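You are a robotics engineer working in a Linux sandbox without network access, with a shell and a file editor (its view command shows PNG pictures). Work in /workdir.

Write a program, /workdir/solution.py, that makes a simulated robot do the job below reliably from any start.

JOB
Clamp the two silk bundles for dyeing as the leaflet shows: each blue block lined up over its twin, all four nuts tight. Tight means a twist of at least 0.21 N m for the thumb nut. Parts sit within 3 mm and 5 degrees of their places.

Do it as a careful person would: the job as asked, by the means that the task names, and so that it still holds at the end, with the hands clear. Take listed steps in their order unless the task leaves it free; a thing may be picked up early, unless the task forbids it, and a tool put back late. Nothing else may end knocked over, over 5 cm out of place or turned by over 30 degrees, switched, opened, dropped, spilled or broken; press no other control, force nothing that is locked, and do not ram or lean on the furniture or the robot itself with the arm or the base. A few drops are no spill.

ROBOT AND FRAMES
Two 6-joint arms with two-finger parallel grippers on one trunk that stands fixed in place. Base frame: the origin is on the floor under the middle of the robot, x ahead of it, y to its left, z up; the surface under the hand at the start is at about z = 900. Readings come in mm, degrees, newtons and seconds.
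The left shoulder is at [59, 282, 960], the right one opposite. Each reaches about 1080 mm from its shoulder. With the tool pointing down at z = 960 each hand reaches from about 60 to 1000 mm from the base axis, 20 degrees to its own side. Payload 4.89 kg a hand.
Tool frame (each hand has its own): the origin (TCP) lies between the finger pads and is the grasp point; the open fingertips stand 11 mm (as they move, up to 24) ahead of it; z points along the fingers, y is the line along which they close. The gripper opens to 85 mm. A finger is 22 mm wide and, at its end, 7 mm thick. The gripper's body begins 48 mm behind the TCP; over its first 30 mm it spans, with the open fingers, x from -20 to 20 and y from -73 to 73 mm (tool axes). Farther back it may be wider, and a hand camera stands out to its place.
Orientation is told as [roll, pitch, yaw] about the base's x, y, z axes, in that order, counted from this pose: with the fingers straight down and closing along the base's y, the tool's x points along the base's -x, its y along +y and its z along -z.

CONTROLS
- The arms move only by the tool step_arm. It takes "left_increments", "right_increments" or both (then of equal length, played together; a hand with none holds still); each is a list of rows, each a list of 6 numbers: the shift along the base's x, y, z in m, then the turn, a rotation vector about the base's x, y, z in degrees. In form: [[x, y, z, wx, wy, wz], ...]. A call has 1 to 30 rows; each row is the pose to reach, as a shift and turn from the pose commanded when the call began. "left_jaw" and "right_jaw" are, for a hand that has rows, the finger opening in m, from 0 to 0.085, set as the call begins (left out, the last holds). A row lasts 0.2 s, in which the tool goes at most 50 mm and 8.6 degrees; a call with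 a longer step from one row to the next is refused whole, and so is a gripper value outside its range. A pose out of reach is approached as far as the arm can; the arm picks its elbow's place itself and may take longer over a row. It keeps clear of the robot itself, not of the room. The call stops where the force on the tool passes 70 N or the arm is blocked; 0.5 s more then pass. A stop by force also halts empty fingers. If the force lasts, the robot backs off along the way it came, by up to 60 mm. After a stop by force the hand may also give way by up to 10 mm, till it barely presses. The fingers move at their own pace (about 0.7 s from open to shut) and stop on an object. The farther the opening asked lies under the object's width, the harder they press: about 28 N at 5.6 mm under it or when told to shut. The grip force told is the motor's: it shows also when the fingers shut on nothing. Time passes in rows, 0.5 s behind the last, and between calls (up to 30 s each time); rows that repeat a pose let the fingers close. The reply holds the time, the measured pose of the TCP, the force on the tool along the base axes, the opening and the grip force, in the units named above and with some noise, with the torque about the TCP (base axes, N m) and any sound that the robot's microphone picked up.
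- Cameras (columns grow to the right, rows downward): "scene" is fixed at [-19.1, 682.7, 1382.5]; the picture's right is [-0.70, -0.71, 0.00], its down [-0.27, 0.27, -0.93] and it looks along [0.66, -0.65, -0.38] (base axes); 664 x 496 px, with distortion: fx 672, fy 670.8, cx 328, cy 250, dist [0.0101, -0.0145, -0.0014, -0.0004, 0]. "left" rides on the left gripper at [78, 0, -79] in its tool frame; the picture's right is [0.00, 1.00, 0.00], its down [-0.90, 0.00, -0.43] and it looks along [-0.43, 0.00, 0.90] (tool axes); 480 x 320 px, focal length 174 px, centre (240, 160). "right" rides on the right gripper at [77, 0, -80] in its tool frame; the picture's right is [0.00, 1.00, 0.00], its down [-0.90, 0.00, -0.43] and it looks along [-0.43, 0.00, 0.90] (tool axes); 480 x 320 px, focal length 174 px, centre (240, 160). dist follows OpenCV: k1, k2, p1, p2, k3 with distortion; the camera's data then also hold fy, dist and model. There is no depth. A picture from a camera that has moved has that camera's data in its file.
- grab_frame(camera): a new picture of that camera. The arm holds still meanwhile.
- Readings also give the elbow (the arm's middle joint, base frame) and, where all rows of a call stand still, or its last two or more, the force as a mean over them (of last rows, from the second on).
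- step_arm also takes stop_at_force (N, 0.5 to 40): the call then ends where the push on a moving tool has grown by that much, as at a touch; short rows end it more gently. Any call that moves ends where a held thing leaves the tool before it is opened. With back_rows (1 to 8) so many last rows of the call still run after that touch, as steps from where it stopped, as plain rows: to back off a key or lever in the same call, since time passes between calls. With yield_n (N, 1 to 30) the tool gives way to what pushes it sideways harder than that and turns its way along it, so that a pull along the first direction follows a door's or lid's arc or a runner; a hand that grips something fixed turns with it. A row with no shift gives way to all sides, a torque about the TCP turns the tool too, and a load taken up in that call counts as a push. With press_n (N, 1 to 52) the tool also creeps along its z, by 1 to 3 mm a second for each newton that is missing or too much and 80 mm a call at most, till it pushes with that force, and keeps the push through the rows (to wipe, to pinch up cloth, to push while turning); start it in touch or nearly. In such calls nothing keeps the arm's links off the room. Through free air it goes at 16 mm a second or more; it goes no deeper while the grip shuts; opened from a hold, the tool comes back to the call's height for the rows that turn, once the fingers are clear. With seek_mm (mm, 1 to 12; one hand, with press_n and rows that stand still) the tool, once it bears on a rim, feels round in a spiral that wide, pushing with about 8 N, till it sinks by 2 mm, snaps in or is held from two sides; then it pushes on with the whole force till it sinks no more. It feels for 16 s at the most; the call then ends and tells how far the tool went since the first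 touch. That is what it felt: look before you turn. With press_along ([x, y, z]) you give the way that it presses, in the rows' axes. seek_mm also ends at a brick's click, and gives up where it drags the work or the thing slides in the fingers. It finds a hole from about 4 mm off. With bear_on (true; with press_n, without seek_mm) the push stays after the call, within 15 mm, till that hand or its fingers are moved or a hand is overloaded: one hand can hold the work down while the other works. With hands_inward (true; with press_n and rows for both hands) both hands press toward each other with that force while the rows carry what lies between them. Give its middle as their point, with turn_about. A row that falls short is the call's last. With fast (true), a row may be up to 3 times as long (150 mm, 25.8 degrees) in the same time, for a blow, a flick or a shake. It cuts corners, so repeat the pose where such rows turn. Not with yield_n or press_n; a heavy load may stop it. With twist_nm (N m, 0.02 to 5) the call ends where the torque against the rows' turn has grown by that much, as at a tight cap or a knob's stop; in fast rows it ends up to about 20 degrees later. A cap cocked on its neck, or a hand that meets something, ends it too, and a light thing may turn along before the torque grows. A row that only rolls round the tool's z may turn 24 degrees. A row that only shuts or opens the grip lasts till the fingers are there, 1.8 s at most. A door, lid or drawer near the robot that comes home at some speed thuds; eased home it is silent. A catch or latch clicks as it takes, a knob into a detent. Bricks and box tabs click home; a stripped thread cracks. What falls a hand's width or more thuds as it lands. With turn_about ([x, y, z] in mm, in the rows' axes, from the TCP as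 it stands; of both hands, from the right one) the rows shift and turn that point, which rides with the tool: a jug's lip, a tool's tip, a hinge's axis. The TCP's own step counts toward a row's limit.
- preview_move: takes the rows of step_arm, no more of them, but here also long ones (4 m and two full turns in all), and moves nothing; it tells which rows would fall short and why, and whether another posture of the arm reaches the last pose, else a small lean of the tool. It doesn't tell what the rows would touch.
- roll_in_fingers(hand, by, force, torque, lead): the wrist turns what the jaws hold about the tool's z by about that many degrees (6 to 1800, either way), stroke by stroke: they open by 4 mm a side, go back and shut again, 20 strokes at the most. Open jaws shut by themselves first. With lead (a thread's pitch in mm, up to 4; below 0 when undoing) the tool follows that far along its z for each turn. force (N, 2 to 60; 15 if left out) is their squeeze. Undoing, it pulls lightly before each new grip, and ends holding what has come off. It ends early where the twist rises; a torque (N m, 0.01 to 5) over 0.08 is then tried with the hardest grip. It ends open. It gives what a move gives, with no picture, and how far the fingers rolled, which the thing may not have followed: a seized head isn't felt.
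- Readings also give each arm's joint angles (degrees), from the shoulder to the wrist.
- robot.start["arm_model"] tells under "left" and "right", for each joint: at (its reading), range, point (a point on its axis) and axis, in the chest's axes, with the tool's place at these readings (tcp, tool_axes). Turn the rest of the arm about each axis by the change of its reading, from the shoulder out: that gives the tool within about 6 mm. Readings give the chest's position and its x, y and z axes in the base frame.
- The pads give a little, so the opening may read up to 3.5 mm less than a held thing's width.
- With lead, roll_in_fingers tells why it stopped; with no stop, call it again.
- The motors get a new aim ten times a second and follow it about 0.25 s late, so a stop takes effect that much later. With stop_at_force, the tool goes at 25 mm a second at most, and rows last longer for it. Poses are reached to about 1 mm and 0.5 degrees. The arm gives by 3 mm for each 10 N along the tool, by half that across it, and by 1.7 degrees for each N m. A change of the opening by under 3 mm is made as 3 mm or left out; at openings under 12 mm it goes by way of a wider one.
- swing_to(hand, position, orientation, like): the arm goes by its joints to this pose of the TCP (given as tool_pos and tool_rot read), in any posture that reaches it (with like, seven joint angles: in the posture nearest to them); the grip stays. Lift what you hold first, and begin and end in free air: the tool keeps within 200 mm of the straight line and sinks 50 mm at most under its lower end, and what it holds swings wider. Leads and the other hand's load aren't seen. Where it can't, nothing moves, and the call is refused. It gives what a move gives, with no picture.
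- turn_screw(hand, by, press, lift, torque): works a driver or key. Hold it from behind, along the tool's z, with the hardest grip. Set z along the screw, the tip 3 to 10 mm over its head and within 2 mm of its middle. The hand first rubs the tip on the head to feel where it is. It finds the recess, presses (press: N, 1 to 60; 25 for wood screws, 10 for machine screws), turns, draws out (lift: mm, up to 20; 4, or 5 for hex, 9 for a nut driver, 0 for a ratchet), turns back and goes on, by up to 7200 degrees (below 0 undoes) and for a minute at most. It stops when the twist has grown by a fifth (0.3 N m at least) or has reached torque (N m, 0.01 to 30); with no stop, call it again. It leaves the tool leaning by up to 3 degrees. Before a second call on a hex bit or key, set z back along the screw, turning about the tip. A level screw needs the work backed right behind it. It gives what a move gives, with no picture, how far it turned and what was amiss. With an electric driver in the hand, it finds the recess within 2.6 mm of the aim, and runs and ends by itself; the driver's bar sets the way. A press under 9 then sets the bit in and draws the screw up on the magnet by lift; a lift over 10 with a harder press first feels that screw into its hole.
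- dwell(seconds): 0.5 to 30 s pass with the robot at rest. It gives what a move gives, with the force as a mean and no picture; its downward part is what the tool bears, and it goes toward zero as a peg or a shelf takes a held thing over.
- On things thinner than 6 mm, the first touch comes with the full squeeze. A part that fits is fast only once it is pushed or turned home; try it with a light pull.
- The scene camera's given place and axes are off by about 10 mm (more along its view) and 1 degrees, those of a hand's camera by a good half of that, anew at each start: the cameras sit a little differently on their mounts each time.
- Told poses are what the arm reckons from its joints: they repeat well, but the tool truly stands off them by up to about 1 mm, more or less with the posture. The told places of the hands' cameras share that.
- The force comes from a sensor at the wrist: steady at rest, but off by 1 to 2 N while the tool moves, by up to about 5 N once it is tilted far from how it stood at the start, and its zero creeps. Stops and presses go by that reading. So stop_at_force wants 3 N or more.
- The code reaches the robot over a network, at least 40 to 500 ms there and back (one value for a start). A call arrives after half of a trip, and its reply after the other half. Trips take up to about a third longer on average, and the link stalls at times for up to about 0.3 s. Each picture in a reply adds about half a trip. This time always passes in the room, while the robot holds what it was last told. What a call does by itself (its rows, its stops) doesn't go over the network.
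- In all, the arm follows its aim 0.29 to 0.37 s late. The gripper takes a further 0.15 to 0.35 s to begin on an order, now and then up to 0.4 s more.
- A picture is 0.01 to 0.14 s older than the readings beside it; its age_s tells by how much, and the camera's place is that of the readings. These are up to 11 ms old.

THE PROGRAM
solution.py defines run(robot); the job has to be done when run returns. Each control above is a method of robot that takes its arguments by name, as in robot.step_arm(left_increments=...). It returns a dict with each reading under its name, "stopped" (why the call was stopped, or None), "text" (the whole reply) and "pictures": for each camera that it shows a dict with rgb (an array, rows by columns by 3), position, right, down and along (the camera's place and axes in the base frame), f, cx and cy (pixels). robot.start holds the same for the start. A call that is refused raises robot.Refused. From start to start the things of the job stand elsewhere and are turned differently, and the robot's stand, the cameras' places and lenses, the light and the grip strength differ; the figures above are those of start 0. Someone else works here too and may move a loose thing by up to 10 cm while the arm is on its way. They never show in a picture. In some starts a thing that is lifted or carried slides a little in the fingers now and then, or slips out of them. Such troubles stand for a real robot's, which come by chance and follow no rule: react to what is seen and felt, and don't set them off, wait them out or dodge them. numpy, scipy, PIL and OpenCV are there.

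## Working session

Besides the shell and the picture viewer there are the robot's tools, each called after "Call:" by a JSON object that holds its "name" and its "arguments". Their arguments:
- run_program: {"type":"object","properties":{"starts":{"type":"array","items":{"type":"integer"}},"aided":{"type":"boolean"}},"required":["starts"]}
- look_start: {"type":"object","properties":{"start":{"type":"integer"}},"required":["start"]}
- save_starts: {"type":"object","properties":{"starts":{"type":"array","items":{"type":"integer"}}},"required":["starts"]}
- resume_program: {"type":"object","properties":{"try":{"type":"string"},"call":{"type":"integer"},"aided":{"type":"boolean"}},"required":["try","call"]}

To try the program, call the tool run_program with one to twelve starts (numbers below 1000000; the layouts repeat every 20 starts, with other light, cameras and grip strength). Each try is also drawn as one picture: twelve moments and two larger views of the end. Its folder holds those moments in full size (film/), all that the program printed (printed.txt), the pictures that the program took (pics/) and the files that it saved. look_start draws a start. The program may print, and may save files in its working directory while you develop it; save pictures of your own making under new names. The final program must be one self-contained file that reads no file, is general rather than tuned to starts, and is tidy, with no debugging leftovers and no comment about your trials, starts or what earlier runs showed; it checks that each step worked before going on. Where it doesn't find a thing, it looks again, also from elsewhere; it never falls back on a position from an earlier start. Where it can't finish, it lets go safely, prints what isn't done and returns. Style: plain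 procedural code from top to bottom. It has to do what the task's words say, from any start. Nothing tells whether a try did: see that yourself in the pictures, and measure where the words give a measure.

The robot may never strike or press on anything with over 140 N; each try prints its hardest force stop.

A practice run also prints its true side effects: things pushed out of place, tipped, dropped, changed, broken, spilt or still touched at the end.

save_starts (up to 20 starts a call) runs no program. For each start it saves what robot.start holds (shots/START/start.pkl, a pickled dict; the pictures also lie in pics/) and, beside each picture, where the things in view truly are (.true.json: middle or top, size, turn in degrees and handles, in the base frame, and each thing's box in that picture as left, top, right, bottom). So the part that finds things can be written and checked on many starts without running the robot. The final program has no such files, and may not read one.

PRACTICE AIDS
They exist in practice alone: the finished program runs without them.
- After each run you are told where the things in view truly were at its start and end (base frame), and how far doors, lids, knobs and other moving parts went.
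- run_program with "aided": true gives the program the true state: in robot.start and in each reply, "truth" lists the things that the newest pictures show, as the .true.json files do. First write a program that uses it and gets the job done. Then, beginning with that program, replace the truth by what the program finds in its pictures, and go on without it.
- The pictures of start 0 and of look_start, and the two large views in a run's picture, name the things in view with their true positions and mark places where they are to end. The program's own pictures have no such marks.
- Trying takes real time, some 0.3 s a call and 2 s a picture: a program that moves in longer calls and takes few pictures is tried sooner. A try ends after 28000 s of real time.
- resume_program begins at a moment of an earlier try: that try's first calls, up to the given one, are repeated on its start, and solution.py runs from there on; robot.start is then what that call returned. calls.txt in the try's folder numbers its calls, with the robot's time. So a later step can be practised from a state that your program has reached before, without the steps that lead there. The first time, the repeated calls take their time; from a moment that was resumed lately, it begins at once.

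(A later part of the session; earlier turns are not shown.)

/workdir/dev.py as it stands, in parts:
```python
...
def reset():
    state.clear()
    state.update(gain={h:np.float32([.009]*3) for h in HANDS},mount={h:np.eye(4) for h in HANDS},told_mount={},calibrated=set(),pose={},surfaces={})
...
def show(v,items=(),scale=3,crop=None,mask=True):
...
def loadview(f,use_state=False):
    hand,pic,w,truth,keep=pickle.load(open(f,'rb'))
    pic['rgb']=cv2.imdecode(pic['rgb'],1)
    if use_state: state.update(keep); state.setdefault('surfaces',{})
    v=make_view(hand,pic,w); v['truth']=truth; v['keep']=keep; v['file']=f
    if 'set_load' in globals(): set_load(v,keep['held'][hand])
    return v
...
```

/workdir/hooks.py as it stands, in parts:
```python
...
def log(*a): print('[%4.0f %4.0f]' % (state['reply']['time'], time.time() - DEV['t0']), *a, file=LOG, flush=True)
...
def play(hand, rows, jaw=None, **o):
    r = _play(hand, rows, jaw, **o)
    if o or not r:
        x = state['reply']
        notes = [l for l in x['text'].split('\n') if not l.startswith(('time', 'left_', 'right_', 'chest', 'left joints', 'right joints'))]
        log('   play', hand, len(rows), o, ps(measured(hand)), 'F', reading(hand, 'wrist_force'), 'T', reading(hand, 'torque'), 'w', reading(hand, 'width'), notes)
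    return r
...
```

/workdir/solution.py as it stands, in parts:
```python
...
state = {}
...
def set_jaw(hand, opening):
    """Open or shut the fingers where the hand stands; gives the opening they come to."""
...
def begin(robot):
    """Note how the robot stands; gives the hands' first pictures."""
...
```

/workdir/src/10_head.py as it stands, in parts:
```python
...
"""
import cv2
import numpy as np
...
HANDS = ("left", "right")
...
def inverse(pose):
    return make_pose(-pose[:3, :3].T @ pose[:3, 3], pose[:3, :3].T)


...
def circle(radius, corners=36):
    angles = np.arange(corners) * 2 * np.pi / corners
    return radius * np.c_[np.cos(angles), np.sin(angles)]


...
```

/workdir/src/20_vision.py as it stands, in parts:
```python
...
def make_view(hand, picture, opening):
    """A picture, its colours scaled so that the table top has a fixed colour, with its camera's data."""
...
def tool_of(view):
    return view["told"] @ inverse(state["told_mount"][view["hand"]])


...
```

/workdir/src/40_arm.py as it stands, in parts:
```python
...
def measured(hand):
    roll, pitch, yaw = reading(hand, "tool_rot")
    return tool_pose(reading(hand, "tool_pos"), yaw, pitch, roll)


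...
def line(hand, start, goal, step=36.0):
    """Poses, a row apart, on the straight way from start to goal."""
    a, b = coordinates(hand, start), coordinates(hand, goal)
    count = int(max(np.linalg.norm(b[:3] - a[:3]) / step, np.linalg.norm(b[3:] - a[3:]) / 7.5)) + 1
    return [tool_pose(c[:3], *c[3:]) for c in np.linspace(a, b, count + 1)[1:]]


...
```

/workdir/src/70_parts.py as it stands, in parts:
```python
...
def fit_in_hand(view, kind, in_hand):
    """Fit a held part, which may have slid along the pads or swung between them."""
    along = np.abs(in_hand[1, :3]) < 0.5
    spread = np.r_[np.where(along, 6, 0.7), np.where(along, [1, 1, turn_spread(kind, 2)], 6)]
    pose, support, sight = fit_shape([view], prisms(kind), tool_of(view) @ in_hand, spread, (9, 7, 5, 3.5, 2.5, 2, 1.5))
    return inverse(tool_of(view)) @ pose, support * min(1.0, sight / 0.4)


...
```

View /workdir/v/a.png

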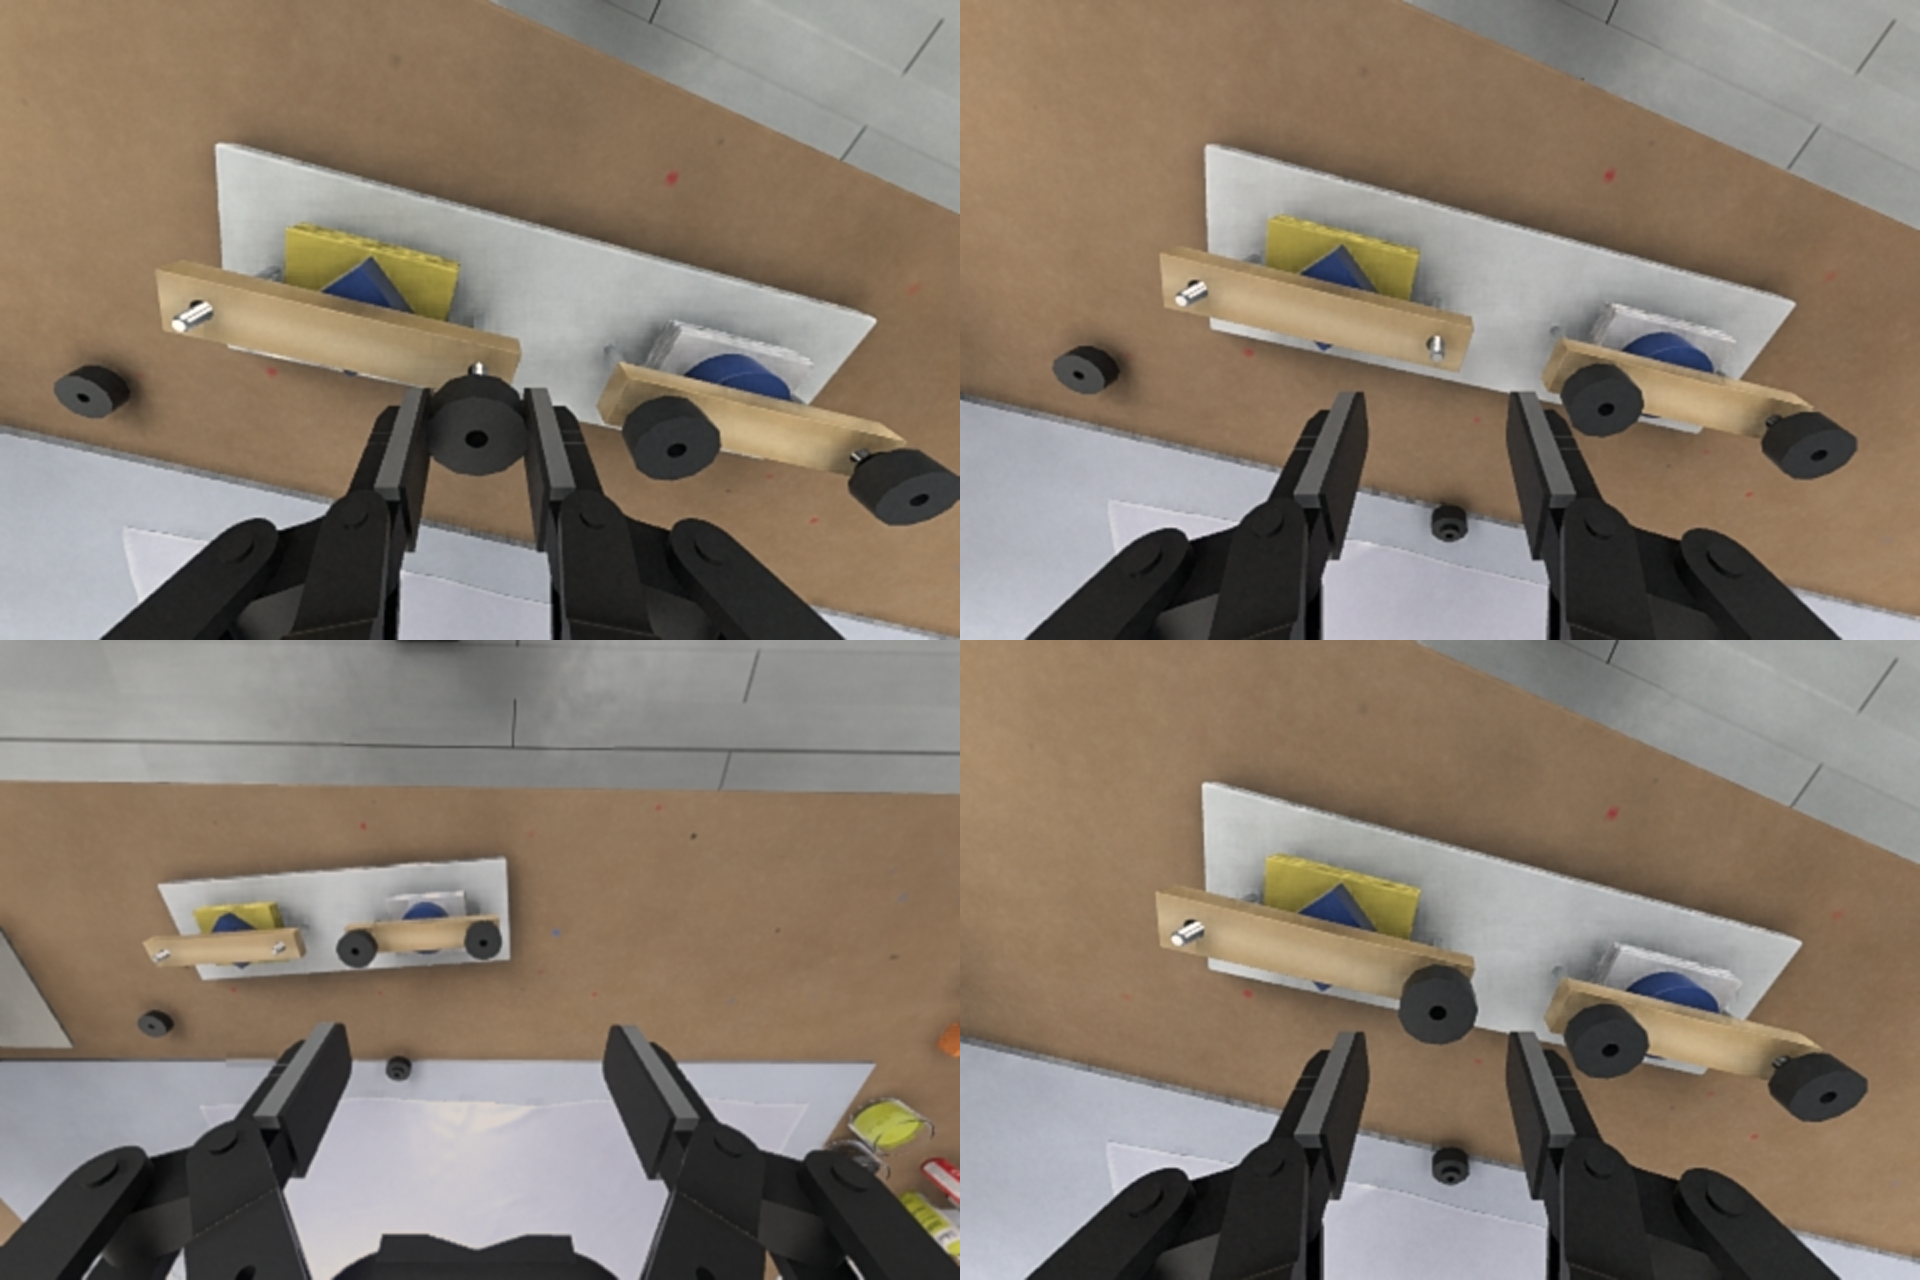

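```bash
cd /workdir && cat > t13.py <<'EOF'
import re,glob,sys
for d in sorted(sum([glob.glob(a) for a in sys.argv[1:]],[])):
    L=open(d+'/log.txt').read().split('\n'); cur=[]; kind=None; w0=None
    for i,l in enumerate(L):
        m=re.search(r'\] pick plan\((\w+)',l)
        if m: kind=m.group(1); cur=[]
        m=re.search(r'look \d+ \w+ .* w ([\d.]+)',l)
        if m: w0=m.group(1)
        m=re.search(r"play \w+ \d+ \{'(stop_at_force': 9|press_n': 8.*)\} \(([-\d.]+) ([-\d.]+) ([\d.]+)\).* w ([\d.]+)",l)
        if m:
            lv=re.search(r'load_level \w+ -> ([\d.]+)',L[i+1]); cur.append((float(m.group(2)),float(m.group(3)),float(lv.group(1)) if lv else -1,m.group(5)))
        if 'put_on_studs' in l:
            if len(cur)>1: print(d[-3:],kind,'w0',w0,' '.join('[%+.1f %+.1f z%.1f w%s]'%(c[0]-cur[0][0],c[1]-cur[0][1],c[2]-900,c[3]) for c in cur))
            else: print(d[-3:],kind,'ok %s>%s z%.1f'%(w0,cur[0][3],cur[0][2]-900),end=' | ') if kind=='nut' else None
            cur=[]
    print()
EOF
python t13.py 'runs/016_start*'
```

```text
121 nut ok 28.8>28.8 z68.0 | 121 nut ok 27.9>27.9 z68.4 | 121 nut ok 28.4>27.5 z68.3 | 121 nut ok 27.5>27.5 z68.0 | 
122 nut w0 27.9 [+0.0 +0.0 z72.8 w27.9] [-0.6 -0.4 z73.1 w27.9] [+1.3 -1.1 z71.8 w27.9] [-0.5 +0.2 z73.1 w27.9] [+0.7 -2.8 z72.8 w27.9] [+0.9 -0.6 z67.8 w27.9]
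122 nut ok 30.0>29.6 z68.1 | 122 nut ok 30.0>30.0 z67.8 | 122 nut ok 29.6>29.6 z68.0 | 
123 nut ok 29.5>29.5 z68.3 | 123 nut ok 27.5>27.5 z67.7 | 123 nut ok 27.5>27.5 z67.7 | 123 nut w0 29.5 [+0.0 +0.0 z73.2 w29.5] [-0.4 +0.7 z73.0 w29.5] [+1.6 +0.3 z72.2 w29.2] [-0.3 +2.0 z72.6 w29.2] [+0.3 -0.1 z67.5 w29.2]

126 nut ok 29.6>29.6 z67.5 | 126 nut ok 28.3>27.9 z68.7 | 126 nut ok 28.8>28.8 z67.8 | 126 nut w0 28.3 [+0.0 +0.0 z73.2 w28.3] [-0.7 -0.1 z73.1 w28.3] [+1.5 -0.3 z67.8 w27.5]

127 nut w0 28.3 [+0.0 +0.0 z72.8 w27.9] [-0.7 -0.5 z72.9 w27.9] [+1.4 +0.3 z67.5 w27.9]
127 nut ok 29.6>29.6 z67.6 | 127 nut ok 29.6>29.6 z67.6 | 127 nut ok 28.3>27.5 z68.2 | 
128 nut w0 28.7 [+0.0 +0.0 z72.5 w28.7] [+0.2 -1.5 z72.0 w28.7] [+2.5 +0.7 z66.8 w28.4]
128 nut ok 29.6>29.6 z68.0 | 128 nut ok 29.3>29.3 z68.1 | 128 nut ok 28.1>28.1 z67.9 | 
130 nut ok 29.9>29.9 z67.8 | 130 nut w0 28.4 [+0.0 +0.0 z72.5 w27.9] [+0.1 +0.7 z67.1 w27.9]
130 nut ok 29.7>29.7 z67.9 | 130 nut ok 29.7>29.7 z67.4 | 
131 nut ok 29.6>29.3 z67.9 | 131 nut ok 29.6>29.6 z67.6 | 131 nut w0 29.3 [+0.0 +0.0 z73.0 w28.1] [+0.4 +0.3 z68.7 w28.1]
131 nut ok 29.9>29.6 z67.7 | 131 nut ok 29.6>28.1 z62.4 | 
133 nut ok 29.0>28.7 z67.9 | 133 nut ok 28.0>27.6 z68.0 | 133 nut w0 30.1 [+0.0 +0.0 z73.4 w30.1] [-1.1 +1.0 z73.3 w30.1] [+1.1 +0.7 z72.9 w30.1] [+0.5 +2.0 z68.0 w30.1]
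133 nut ok 30.1>30.1 z67.1 | 
137 nut ok 27.7>27.7 z67.8 | 137 nut w0 30.0 [+0.0 +0.0 z72.6 w30.0] [-0.1 -0.2 z71.7 w30.0] [+2.3 -0.1 z66.9 w30.0]
137 nut w0 29.0 [+0.0 +0.0 z70.7 w27.7] [-0.6 -0.5 z70.7 w27.7] [+2.2 +0.1 z67.1 w27.7]
137 nut w0 30.0 [+0.0 +0.0 z73.5 w30.0] [-1.0 +0.7 z73.6 w30.0] [+1.2 +0.2 z68.4 w30.0]

138 nut ok 28.9>27.6 z67.1 | 138 nut ok 30.0>30.0 z67.4 | 138 nut ok 30.0>30.0 z67.8 | 138 nut ok 29.6>29.6 z67.5 | 
139 bar w0 24.0 [+0.0 +0.0 z73.2 w24.0] [+0.1 +1.4 z73.0 w24.0] [+0.0 -1.3 z49.7 w24.0]
139 nut w0 29.5 [+0.0 +0.0 z70.8 w29.5] [-0.9 +0.6 z67.8 w29.5]
139 nut ok 28.1>28.1 z67.6 | 139 nut ok 30.0>30.0 z67.2 | 139 nut ok 29.2>29.2 z67.6 | 
```

```bash
cd /workdir && cat > exp.py <<'EOF'


def run(robot):
    begin(robot)
    def tell(tag):
        r = robot.grab_frame(camera="right")
        cv2.imwrite(tag + ".png", r["pictures"]["right"]["rgb"][..., ::-1])
        print(tag, [(t['centre'], t['yaw'], t['tilt']) for t in r['truth'] if 'nut' in t['name'] or 'base' in t['name']], r.get('right_tool_pos'))
    tell("a")
    state["jaw"]["right"] = 24
    play("right", np.zeros((3, 6)))
    print(state["reply"]["text"][:600])
    set_jaw("right", 44)
    tell("b")
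    play("right", np.zeros((5, 6)))
    tell("c")
EOF
cat > build_exp.sh <<'EOF'
#!/bin/bash
cd /workdir; cat src/*.py hooks.py exp.py > solution.py; python -m py_compile solution.py
EOF
chmod +x build_exp.sh; ./build_exp.sh
```

```text
(no output)
```

Call:
{"name": "resume_program", "arguments": {"try": "runs/016_start131", "call": 277, "aided": true}}

```text
start 131: the program crashed; ended at 405 s after 0 calls; force stops 0; side effects: clamp nut2 is still touched; picture: runs/017_start131/film.png
truly, at the start (base frame, mm): dye clamp base middle [711.0, 18.0, 936.0], turned -85.0 degrees; white silk bundle middle [696.0, -222.0, 907.0], turned 10.0 degrees; round resist block middle [840.0, -276.0, 907.0], turned 1.0 degrees; clamp bar middle [825.0, 52.0, 906.0], turned -99.0 degrees; yellow silk bundle middle [680.0, 263.0, 907.0], turned 60.0 degrees; square resist block middle [835.0, 172.0, 907.0], turned 52.0 degrees; clamp bar middle [826.0, -101.0, 906.0], turned 81.0 degrees; thumb nut middle [832.0, 280.0, 908.0], turned -80.0 degrees; thumb nut middle [613.0, 92.0, 908.0], turned -112.0 degrees; thumb nut middle [619.0, -200.0, 908.0], turned -131.0 degrees; thumb nut middle [832.0, -211.0, 908.0], turned 94.0 degrees
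truly, at the end (base frame, mm): dye clamp base middle [710.0, 18.0, 936.0], turned -85.0 degrees; white silk bundle middle [704.0, 104.0, 928.0], turned -86.0 degrees; round resist block middle [703.0, 102.0, 942.0], turned 155.0 degrees; clamp bar middle [704.0, 103.0, 956.0], turned -85.0 degrees; yellow silk bundle middle [717.0, -68.0, 928.0], turned 95.0 degrees; square resist block middle [717.0, -68.0, 942.0], turned 96.0 degrees; clamp bar middle [717.0, -68.0, 956.0], turned 94.0 degrees; thumb nut middle [699.0, 152.0, 976.0], turned -88.0 degrees; thumb nut middle [707.0, 53.0, 976.0], turned -123.0 degrees; thumb nut middle [711.0, -18.0, 978.0], turned -139.0 degrees; thumb nut middle [832.0, -211.0, 908.0], turned 94.0 degrees
Traceback (most recent call last):
  File "solution.py", line 1488, in run
    begin(robot)
    ~~~~~^^^^^^^
  File "solution.py", line 755, in begin
    views.append(make_view(hand, robot.start["pictures"][hand], reading(hand, "width")))
                                 ~~~~~~~~~~~~~~~~~~~~~~~^^^^^^
KeyError: 'left'
```

```bash
cd /workdir && cat > exp.py <<'EOF'


def begin0(robot):
    state.update(robot=robot, reply=robot.start, parts=[], base=None, leaflet=None, leaflet_margin=25.0,
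                 surfaces={}, calibrated=set(), pose={}, jaw={}, held={}, gain={}, mount={}, told_mount={})
    for hand in HANDS:
        state["pose"][hand], state["jaw"][hand], state["held"][hand] = measured(hand), 85.0, None
        state["gain"][hand], state["mount"][hand] = np.float32([0.009] * 3), np.eye(4)


def run(robot):
    begin0(robot)
    def tell(tag):
        r = robot.grab_frame(camera="right")
        cv2.imwrite(tag + ".png", r["pictures"]["right"]["rgb"][..., ::-1])
        print(tag, [(t['centre'], t['yaw'], t['tilt']) for t in r['truth'] if 'nut' in t['name'] or 'base' in t['name']], r.get('right_tool_pos'))
    tell("a")
    state["jaw"]["right"] = 24
    play("right", np.zeros((3, 6)))
    print(state["reply"]["text"][:600])
    tell("a2")
    play("right", np.zeros((2, 6)), 44)
    tell("b")
    play("right", np.zeros((5, 6)))
    tell("c")
EOF
./build_exp.sh
```

```text
(no output)
```

Call:
{"name": "resume_program", "arguments": {"try": "runs/016_start131", "call": 277, "aided": true}}

```text
start 131: the program ran to its end; ended at 410 s after 7 calls; force stops 0; side effects: none; picture: runs/018_start131/film.png
truly, at the start (base frame, mm): dye clamp base middle [711.0, 18.0, 936.0], turned -85.0 degrees; white silk bundle middle [696.0, -222.0, 907.0], turned 10.0 degrees; round resist block middle [840.0, -276.0, 907.0], turned 1.0 degrees; clamp bar middle [825.0, 52.0, 906.0], turned -99.0 degrees; yellow silk bundle middle [680.0, 263.0, 907.0], turned 60.0 degrees; square resist block middle [835.0, 172.0, 907.0], turned 52.0 degrees; clamp bar middle [826.0, -101.0, 906.0], turned 81.0 degrees; thumb nut middle [832.0, 280.0, 908.0], turned -80.0 degrees; thumb nut middle [613.0, 92.0, 908.0], turned -112.0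 degrees; thumb nut middle [619.0, -200.0, 908.0], turned -131.0 degrees; thumb nut middle [832.0, -211.0, 908.0], turned 94.0 degrees
truly, at the end (base frame, mm): dye clamp base middle [710.0, 18.0, 936.0], turned -85.0 degrees; white silk bundle middle [704.0, 104.0, 928.0], turned -86.0 degrees; round resist block middle [703.0, 102.0, 942.0], turned 155.0 degrees; clamp bar middle [703.0, 103.0, 956.0], turned -85.0 degrees; yellow silk bundle middle [717.0, -68.0, 928.0], turned 95.0 degrees; square resist block middle [717.0, -68.0, 942.0], turned 96.0 degrees; clamp bar middle [717.0, -68.0, 956.0], turned 94.0 degrees; thumb nut middle [699.0, 152.0, 976.0], turned -88.0 degrees; thumb nut middle [707.0, 53.0, 976.0], turned -123.0 degrees; thumb nut middle [864.0, -2.0, 908.0], turned -50.0 degrees; thumb nut middle [832.0, -211.0, 908.0], turned 94.0 degrees
a [([710.0, 18.0, 936.0], -85.0, 0), ([699.0, 152.0, 976.0], -88.0, 0), ([707.0, 53.0, 976.0], -123.0, 0), ([711.0, -18.0, 978.0], -139.0, 13), ([832.0, -211.0, 908.0], 94.0, 0)] None
time: 406.5
left_tool_pos: [420.0, 469.8, 1215.2]
left_tool_rot: [0.1, 0.1, 20.0]
left_wrist_force: [-0.3, 0.1, -0.3]
left_mean force: [-0.29, 0.09, -0.2]
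left_torque: [0.0, -0.03, 0.0]
left_width: 44.1
left_gripper_force: 0.2
left_joint angles: [-29.5, -19.5, 0.0, 95.2, 75.7, 90.1, -9.4]
left_elbow: [-60.0, 344.2, 1361.0]
right_tool_pos: [711.8, -16.8, 996.0]
right_tool_rot: [0.1, -0.4, 19.6]
right_wrist_force: [0.7, 0.1, -0.6]
right_mean force: [0.63, 0.04, -0.46]
right_torque: [-0.02, 0.05, 0.02]
right_width: 28.1
right_gripper_force: 18.5
right_joint angles: [21.6, 38.5, 0.0, 59.6, 98.5, 8
a2 [([710.0, 18.0, 936.0], -85.0, 0), ([699.0, 152.0, 976.0], -88.0, 0), ([707.0, 53.0, 976.0], -123.0, 0), ([711.0, -18.0, 978.0], -139.0, 13), ([832.0, -211.0, 908.0], 94.0, 0)] None
b [([710.0, 18.0, 936.0], -85.0, 0), ([699.0, 152.0, 976.0], -88.0, 0), ([707.0, 53.0, 976.0], -123.0, 0), ([864.0, -2.0, 908.0], -50.0, 0), ([832.0, -211.0, 908.0], 94.0, 0)] None
c [([710.0, 18.0, 936.0], -85.0, 0), ([699.0, 152.0, 976.0], -88.0, 0), ([707.0, 53.0, 976.0], -123.0, 0), ([864.0, -2.0, 908.0], -50.0, 0), ([832.0, -211.0, 908.0], 94.0, 0)] None
```

```bash
cd /workdir && cat > t13.py <<'EOF'
import re,glob,sys,numpy as np
import matplotlib; matplotlib.use('Agg'); import matplotlib.pyplot as plt
P=[]
for d in sorted(sum([glob.glob(a) for a in sys.argv[1:]],[])):
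    L=open(d+'/log.txt').read().split('\n'); kind=None; nom=None; k=0
    for i,l in enumerate(L):
        m=re.search(r'\] pick plan\((\w+)',l)
        if m: kind=m.group(1); nom=None; k=0
        m=re.search(r'creep (\w+) \(([-\d.]+) ([-\d.]+) ([\d.]+)\) y([-\d.]+)',l)
        if m and nom is None: nom=np.array([float(m.group(2)),float(m.group(3))]); yaw=np.radians(float(m.group(5))); hand=m.group(1)
        m=re.search(r"play \w+ \d+ \{'(stop_at_force': \d|press_n': 8.*)\} \(([-\d.]+) ([-\d.]+) ([\d.]+)\).* w ([\d.]+)",l)
        if m and kind=='nut' and nom is not None:
            lv=re.search(r'load_level \w+ -> ([\d.]+)',L[i+1])
            if not lv: continue
            o=np.array([float(m.group(2)),float(m.group(3))])-nom
            c,s=np.cos(yaw),np.sin(yaw)
            P.append((c*o[0]+s*o[1],-s*o[0]+c*o[1],float(lv.group(1))<970,k,hand=='left',int(d.split('start')[1]))); k+=1
P=np.array(P)
fig,ax=plt.subplots(1,2,figsize=(14,7))
for a,h in zip(ax,(1,0)):
    for ok,first,st in ((1,1,'go'),(1,0,'g+'),(0,1,'ro'),(0,0,'rx')):
        q=P[(P[:,2]==ok)&((P[:,3]==0)==first)&(P[:,4]==h)]; a.plot(q[:,0],q[:,1],st)
        for r in q: a.text(r[0],r[1],str(int(r[5])%100),fontsize=7)
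        if len(q): print('left' if h else 'right',ok,first,len(q),q[:,:2].mean(0).round(2),q[:,:2].std(0).round(2))
    a.set_xlim(-3,3);a.set_ylim(-3,3);a.grid()
plt.savefig('v/a.png',dpi=80)
EOF
python t13.py 'runs/016_start*'; ls runs/018_start131 runs/018_start131/pics | head -30
```

```text
runs/018_start131:
a.png
a2.png
b.png
c.png
calls.txt
film
film.png
log.txt
pics
printed.txt
solution.py

runs/018_start131/pics:
318_right.json
318_right.png
320_right.json
320_right.png
322_right.json
322_right.png
324_right.json
324_right.pngTraceback (most recent call last):
  File "/workdir/t13.py", line 2, in <module>
    import matplotlib; matplotlib.use('Agg'); import matplotlib.pyplot as plt
    ^^^^^^^^^^^^^^^^^
ModuleNotFoundError: No module named 'matplotlib'
```

```bash
cd /workdir && python - <<'EOF'
s=open('t13.py').read()
s=s.replace("import matplotlib; matplotlib.use('Agg'); import matplotlib.pyplot as plt","import cv2")
s=s[:s.index("fig,ax")]+'''im=np.full((600,1200,3),255,np.uint8)
for j,h in enumerate((1,0)):
    for g in range(-3,4):
        cv2.line(im,(300+600*j+g*90,30),(300+600*j+g*90,570),(200,200,200) if g else (0,0,0)); cv2.line(im,(30+600*j,300+g*90),(570+600*j,300+g*90),(200,200,200) if g else (0,0,0))
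    for ok,first in ((1,1),(1,0),(0,1),(0,0)):
        q=P[(P[:,2]==ok)&((P[:,3]==0)==first)&(P[:,4]==h)]
        for r in q:
            p=(int(300+600*j+r[0]*90),int(300-r[1]*90)); cv2.circle(im,p,5,(0,160,0) if ok else (0,0,255),-1 if first else 1); cv2.putText(im,str(int(r[5])%100),(p[0]+5,p[1]-3),0,0.35,(0,0,0))
        if len(q): print('left' if h else 'right',ok,first,len(q),q[:,:2].mean(0).round(2),q[:,:2].std(0).round(2))
cv2.imwrite('v/a.png',im)
'''
open('t13.py','w').write(s)
EOF
python t13.py 'runs/016_start*'
cat > t14.py <<'EOF'
from dev import *
import json
reset(); v72=loadview('runs/016_start131/v072.pkl',True)
j=json.load(open('runs/018_start131/pics/318_right.json')); print(j)
pic=dict(j); pic['rgb']=cv2.imread('runs/018_start131/a.png')[...,::-1]
v=make_view('right',pic,28.1)
part=state['held']['right']
seen,fit=fit_in_hand(v,'nut',part['seen'])
print(fit,(seen-part['first_seen'])[:3,3],Rotation.from_matrix((seen @ inverse(part["first_seen"]))[:3, :3]).as_rotvec(degrees=True))
cv2.imwrite('v/b.png',np.hstack([show(v72,[('nut',tool_of(v72)@part['seen'])],6,(190,160,290,260)),show(v,[('nut',tool_of(v)@seen)],6,(190,160,290,260))]))
EOF
python t14.py
```

```text
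left 1 1 17 [0.16 0.12] [0.33 0.33]
left 1 0 3 [-0.02  0.74] [0.88 0.62]
left 0 1 3 [0.18 0.11] [0.27 0.51]
left 0 0 6 [0.35 0.02] [0.97 0.91]
right 1 1 20 [ 0.24 -0.12] [0.42 0.33]
right 1 0 9 [ 0.86 -0.23] [0.66 0.26]
right 0 1 9 [-0.42  0.13] [0.3 0.5]
right 0 0 9 [-0.59  0.3 ] [0.94 0.62]
{'position': [638.4, -42.9, 1075.4], 'right': [-0.3344, 0.9425, 0.0018], 'down': [0.8479, 0.3, 0.4372], 'along': [0.4115, 0.1477, -0.8994], 'f': 173.5, 'cx': 240.0, 'cy': 160.0, 'age_s': 0.051}
0.875 [-0.2  -0.55 -1.96] [ 2.08 -8.85  0.02]
```

View /workdir/v/a.png

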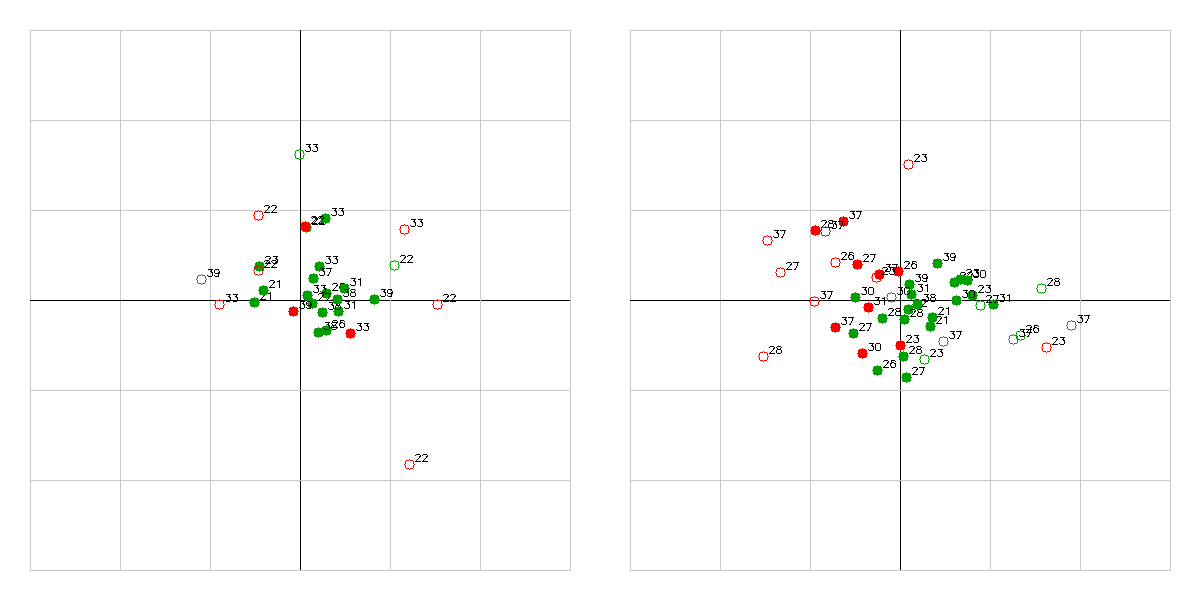

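View /workdir/v/b.png

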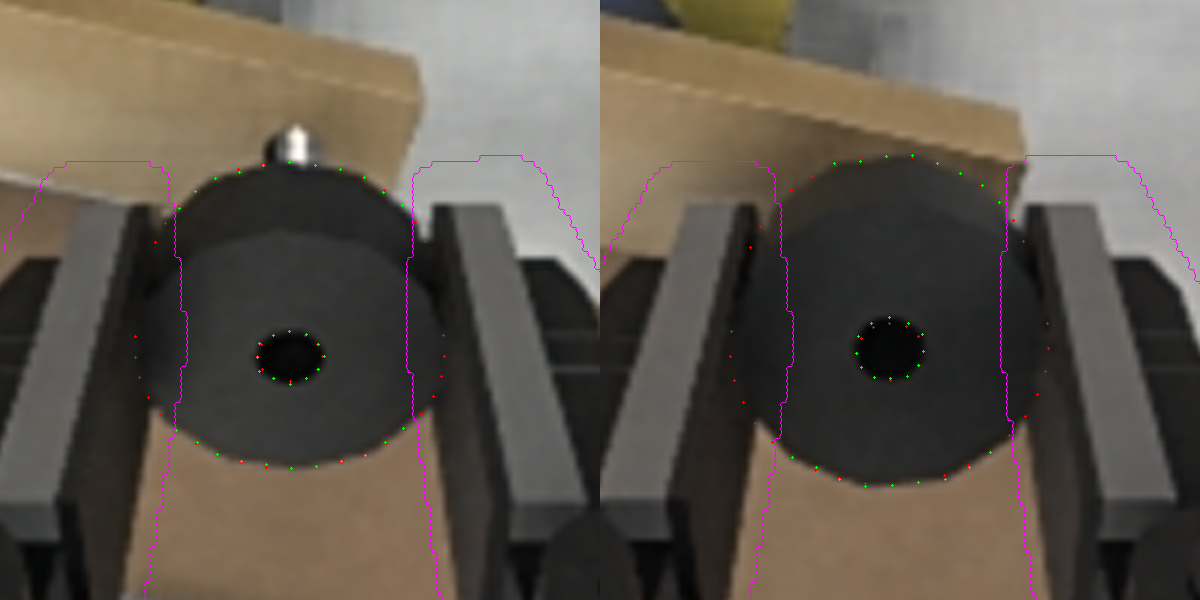

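```bash
cd /workdir && cat > t15.py <<'EOF'
import re,glob,sys
for d in sorted(sum([glob.glob(a) for a in sys.argv[1:]],[])):
    out=''
    for l in open(d+'/log.txt'):
        m=re.search(r"roll .*'torque': ([\d.]+).*T \[.*?, .*?, ([-\d.]+)\].*'fingers rolled', ([-\d.]+)",l)
        if m:
            s=re.search(r"'stopped', (.*?)\)",l).group(1)
            out+=' %s:%s%d'%(m.group(1)[1:],'R' if 'torque' in s else '-' if s=='None' else 'S',float(m.group(3)))
        if '] clamp' in l: out+=' |'
    print(d[-3:],out)
EOF
python t15.py 'runs/016_start*'; grep -E "roll|run_down|twist_nm" runs/016_start138/log.txt | sed -n 22,34p | cut -c1-420
```

```text
121  .36:R42 .36:R7 .32:R0 | .36:-120 .36:R12 .32:R33 .32:R7 .3:R0 |
122  .36:R0 .36:R76 .32:R0 .32:R0 | .36:R8 .36:R31 .32:R0 .32:R7 |
123  .36:R13 .36:R77 .32:R8 .32:R1 | .36:R43 .36:R0 .32:R33 .32:R0 .3:R0 |
126  .36:R45 .36:R40 .32:R0 .32:R0 | .36:-120 .36:R7 .32:R7 |
127  .36:R30 .36:R20 .32:R7 | .36:R8 .36:R76 .32:R16 .32:R0 |
128  .36:R18 .36:R36 .32:R55 .32:R0 .3:R39 .3:R0 .28:R41 .28:R8 .26:R0 | .36:-120 .36:R0 .32:R79 .32:R1 .3:R9 |
130  .36:R13 .36:R60 .32:R8 .32:R0 | .36:-120 .36:R54 .32:R55 .32:R55 .3:R55 .3:-120 .28:R53 .28:R34 .26:R27 .26:R0 .25:R56 .25:R0 .24:R30 .24:R72 |
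131 
133  .36:R77 .36:R8 .32:R28 .32:R8 .3:R27 .3:R16 .28:R0 | .36:-120 .36:R38 .32:R27 .32:R0 .3:R30 .3:R1 .28:R0 |
137  .36:R78 .36:-120 .32:R18 .32:R55 .3:R18 .3:R56 .28:R18 .28:R27 .26:R16 .26:R27 .25:R18 .25:R27 .24:R18 .24:R0 | .36:R76 .36:R0 .32:R8 |
138  .36:-120 .36:R50 .32:-120 .32:R57 .3:R56 .3:R57 .28:R0 .28:R56 .26:R56 .26:R35 .25:R35 .25:R73 .24:R1 .24:R0 | .36:S79 .36:R20 .32:R54 .32:R56 .3:R57 .3:R58 .28:R56 .28:R28 .26:R56 .26:R35 .25:R29 .25:R34 .24:R56 .24:R1 |
139  .36:R75 .36:R54 .32:R7 .32:-120 .3:R7 .3:R71 .28:R7 .28:-120 .26:R7 .26:R0 | .36:R45 .36:R7 .32:R7 |
[ 725  930]    roll {'hand': 'left', 'by': 120, 'lead': 1.0, 'torque': 0.32, 'force': 30} [654.4, 106.8, 989.3] [0.0, 0.0, -96.5] T [0.0, 0.12, 0.01] [('stopped', None), ('fingers rolled', 120.0), ('strokes', 2)]
[ 744  978]    roll {'hand': 'left', 'by': 120, 'lead': 1.0, 'torque': 0.32, 'force': 30} [653.7, 206.1, 991.2] [0.0, -0.6, -2.9] T [-0.06, 0.08, 0.01] [('stopped', 'the twist at the wrist rose to the torque asked for'), ('fingers rolled', 57.0), ('strokes', 2)]
[ 767 1022]    roll {'hand': 'left', 'by': 120, 'lead': 1.0, 'torque': 0.3, 'force': 30} [653.4, 106.3, 990.8] [0.2, -0.3, -13.0] T [0.09, 0.14, 0.0] [('stopped', 'the twist at the wrist rose to the torque asked for'), ('fingers rolled', 56.0), ('strokes', 2)]
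[ 792 1070]    roll {'hand': 'left', 'by': 120, 'lead': 1.0, 'torque': 0.3, 'force': 30} [652.7, 206.3, 990.0] [-0.1, -0.5, -3.0] T [0.01, 0.06, 0.01] [('stopped', 'the twist at the wrist rose to the torque asked for'), ('fingers rolled', 57.0), ('strokes', 2)]
[ 815 1110]    roll {'hand': 'left', 'by': 120, 'lead': 1.0, 'torque': 0.28, 'force': 30} [655.5, 106.7, 991.0] [-0.4, 0.0, 21.3] T [0.05, 0.21, 0.01] [('stopped', 'the twist at the wrist rose to the torque asked for'), ('fingers rolled', 0.0), ('strokes', 2)]
[ 836 1158]    roll {'hand': 'left', 'by': 120, 'lead': 1.0, 'torque': 0.28, 'force': 30} [654.1, 206.0, 989.9] [-0.2, -0.1, -2.9] T [0.03, 0.16, 0.01] [('stopped', 'the twist at the wrist rose to the torque asked for'), ('fingers rolled', 56.0), ('strokes', 2)]
[ 859 1204]    roll {'hand': 'left', 'by': 120, 'lead': 1.0, 'torque': 0.26, 'force': 30} [653.4, 106.3, 991.6] [-0.1, -0.3, -12.8] T [0.07, 0.2, 0.0] [('stopped', 'the twist at the wrist rose to the torque asked for'), ('fingers rolled', 56.0), ('strokes', 2)]
[ 884 1247]    roll {'hand': 'left', 'by': 120, 'lead': 1.0, 'torque': 0.26, 'force': 30} [653.2, 206.0, 990.6] [0.1, 0.1, -3.8] T [0.01, 0.04, 0.01] [('stopped', 'the twist at the wrist rose to the torque asked for'), ('fingers rolled', 35.0), ('strokes', 2)]
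[ 908 1293]    roll {'hand': 'left', 'by': 120, 'lead': 1.0, 'torque': 0.25, 'force': 30} [654.9, 106.1, 990.4] [0.0, -0.2, -13.5] T [0.04, 0.1, 0.01] [('stopped', 'the twist at the wrist rose to the torque asked for'), ('fingers rolled', 35.0), ('strokes', 2)]
[ 930 1338]    roll {'hand': 'left', 'by': 120, 'lead': 1.0, 'torque': 0.25, 'force': 30} [652.6, 206.2, 990.6] [0.1, -0.6, -4.4] T [0.03, 0.12, 0.01] [('stopped', 'the twist at the wrist rose to the torque asked for'), ('fingers rolled', 73.0), ('strokes', 2)]
[ 956 1375]    roll {'hand': 'left', 'by': 120, 'lead': 1.0, 'torque': 0.24, 'force': 30} [655.4, 106.9, 990.7] [-0.3, 0.3, 23.5] T [-0.01, 0.1, 0.01] [('stopped', 'the twist at the wrist rose to the torque asked for'), ('fingers rolled', 1.0), ('strokes', 2)]
[ 977 1415]    roll {'hand': 'left', 'by': 120, 'lead': 1.0, 'torque': 0.24, 'force': 30} [653.8, 206.1, 990.2] [-0.1, -0.4, 30.9] T [0.03, 0.14, 0.02] [('stopped', 'the twist at the wrist rose to the torque asked for'), ('fingers rolled', 0.0), ('strokes', 2)]
[1046 1493]    play right 18 {'twist_nm': 0.12} (653.8 -63.8 994.4) y-119.2 t0.1 F [-0.1, -1.3, -0.4] T [-0.14, 0.13, 0.04] w 30.0 []
```

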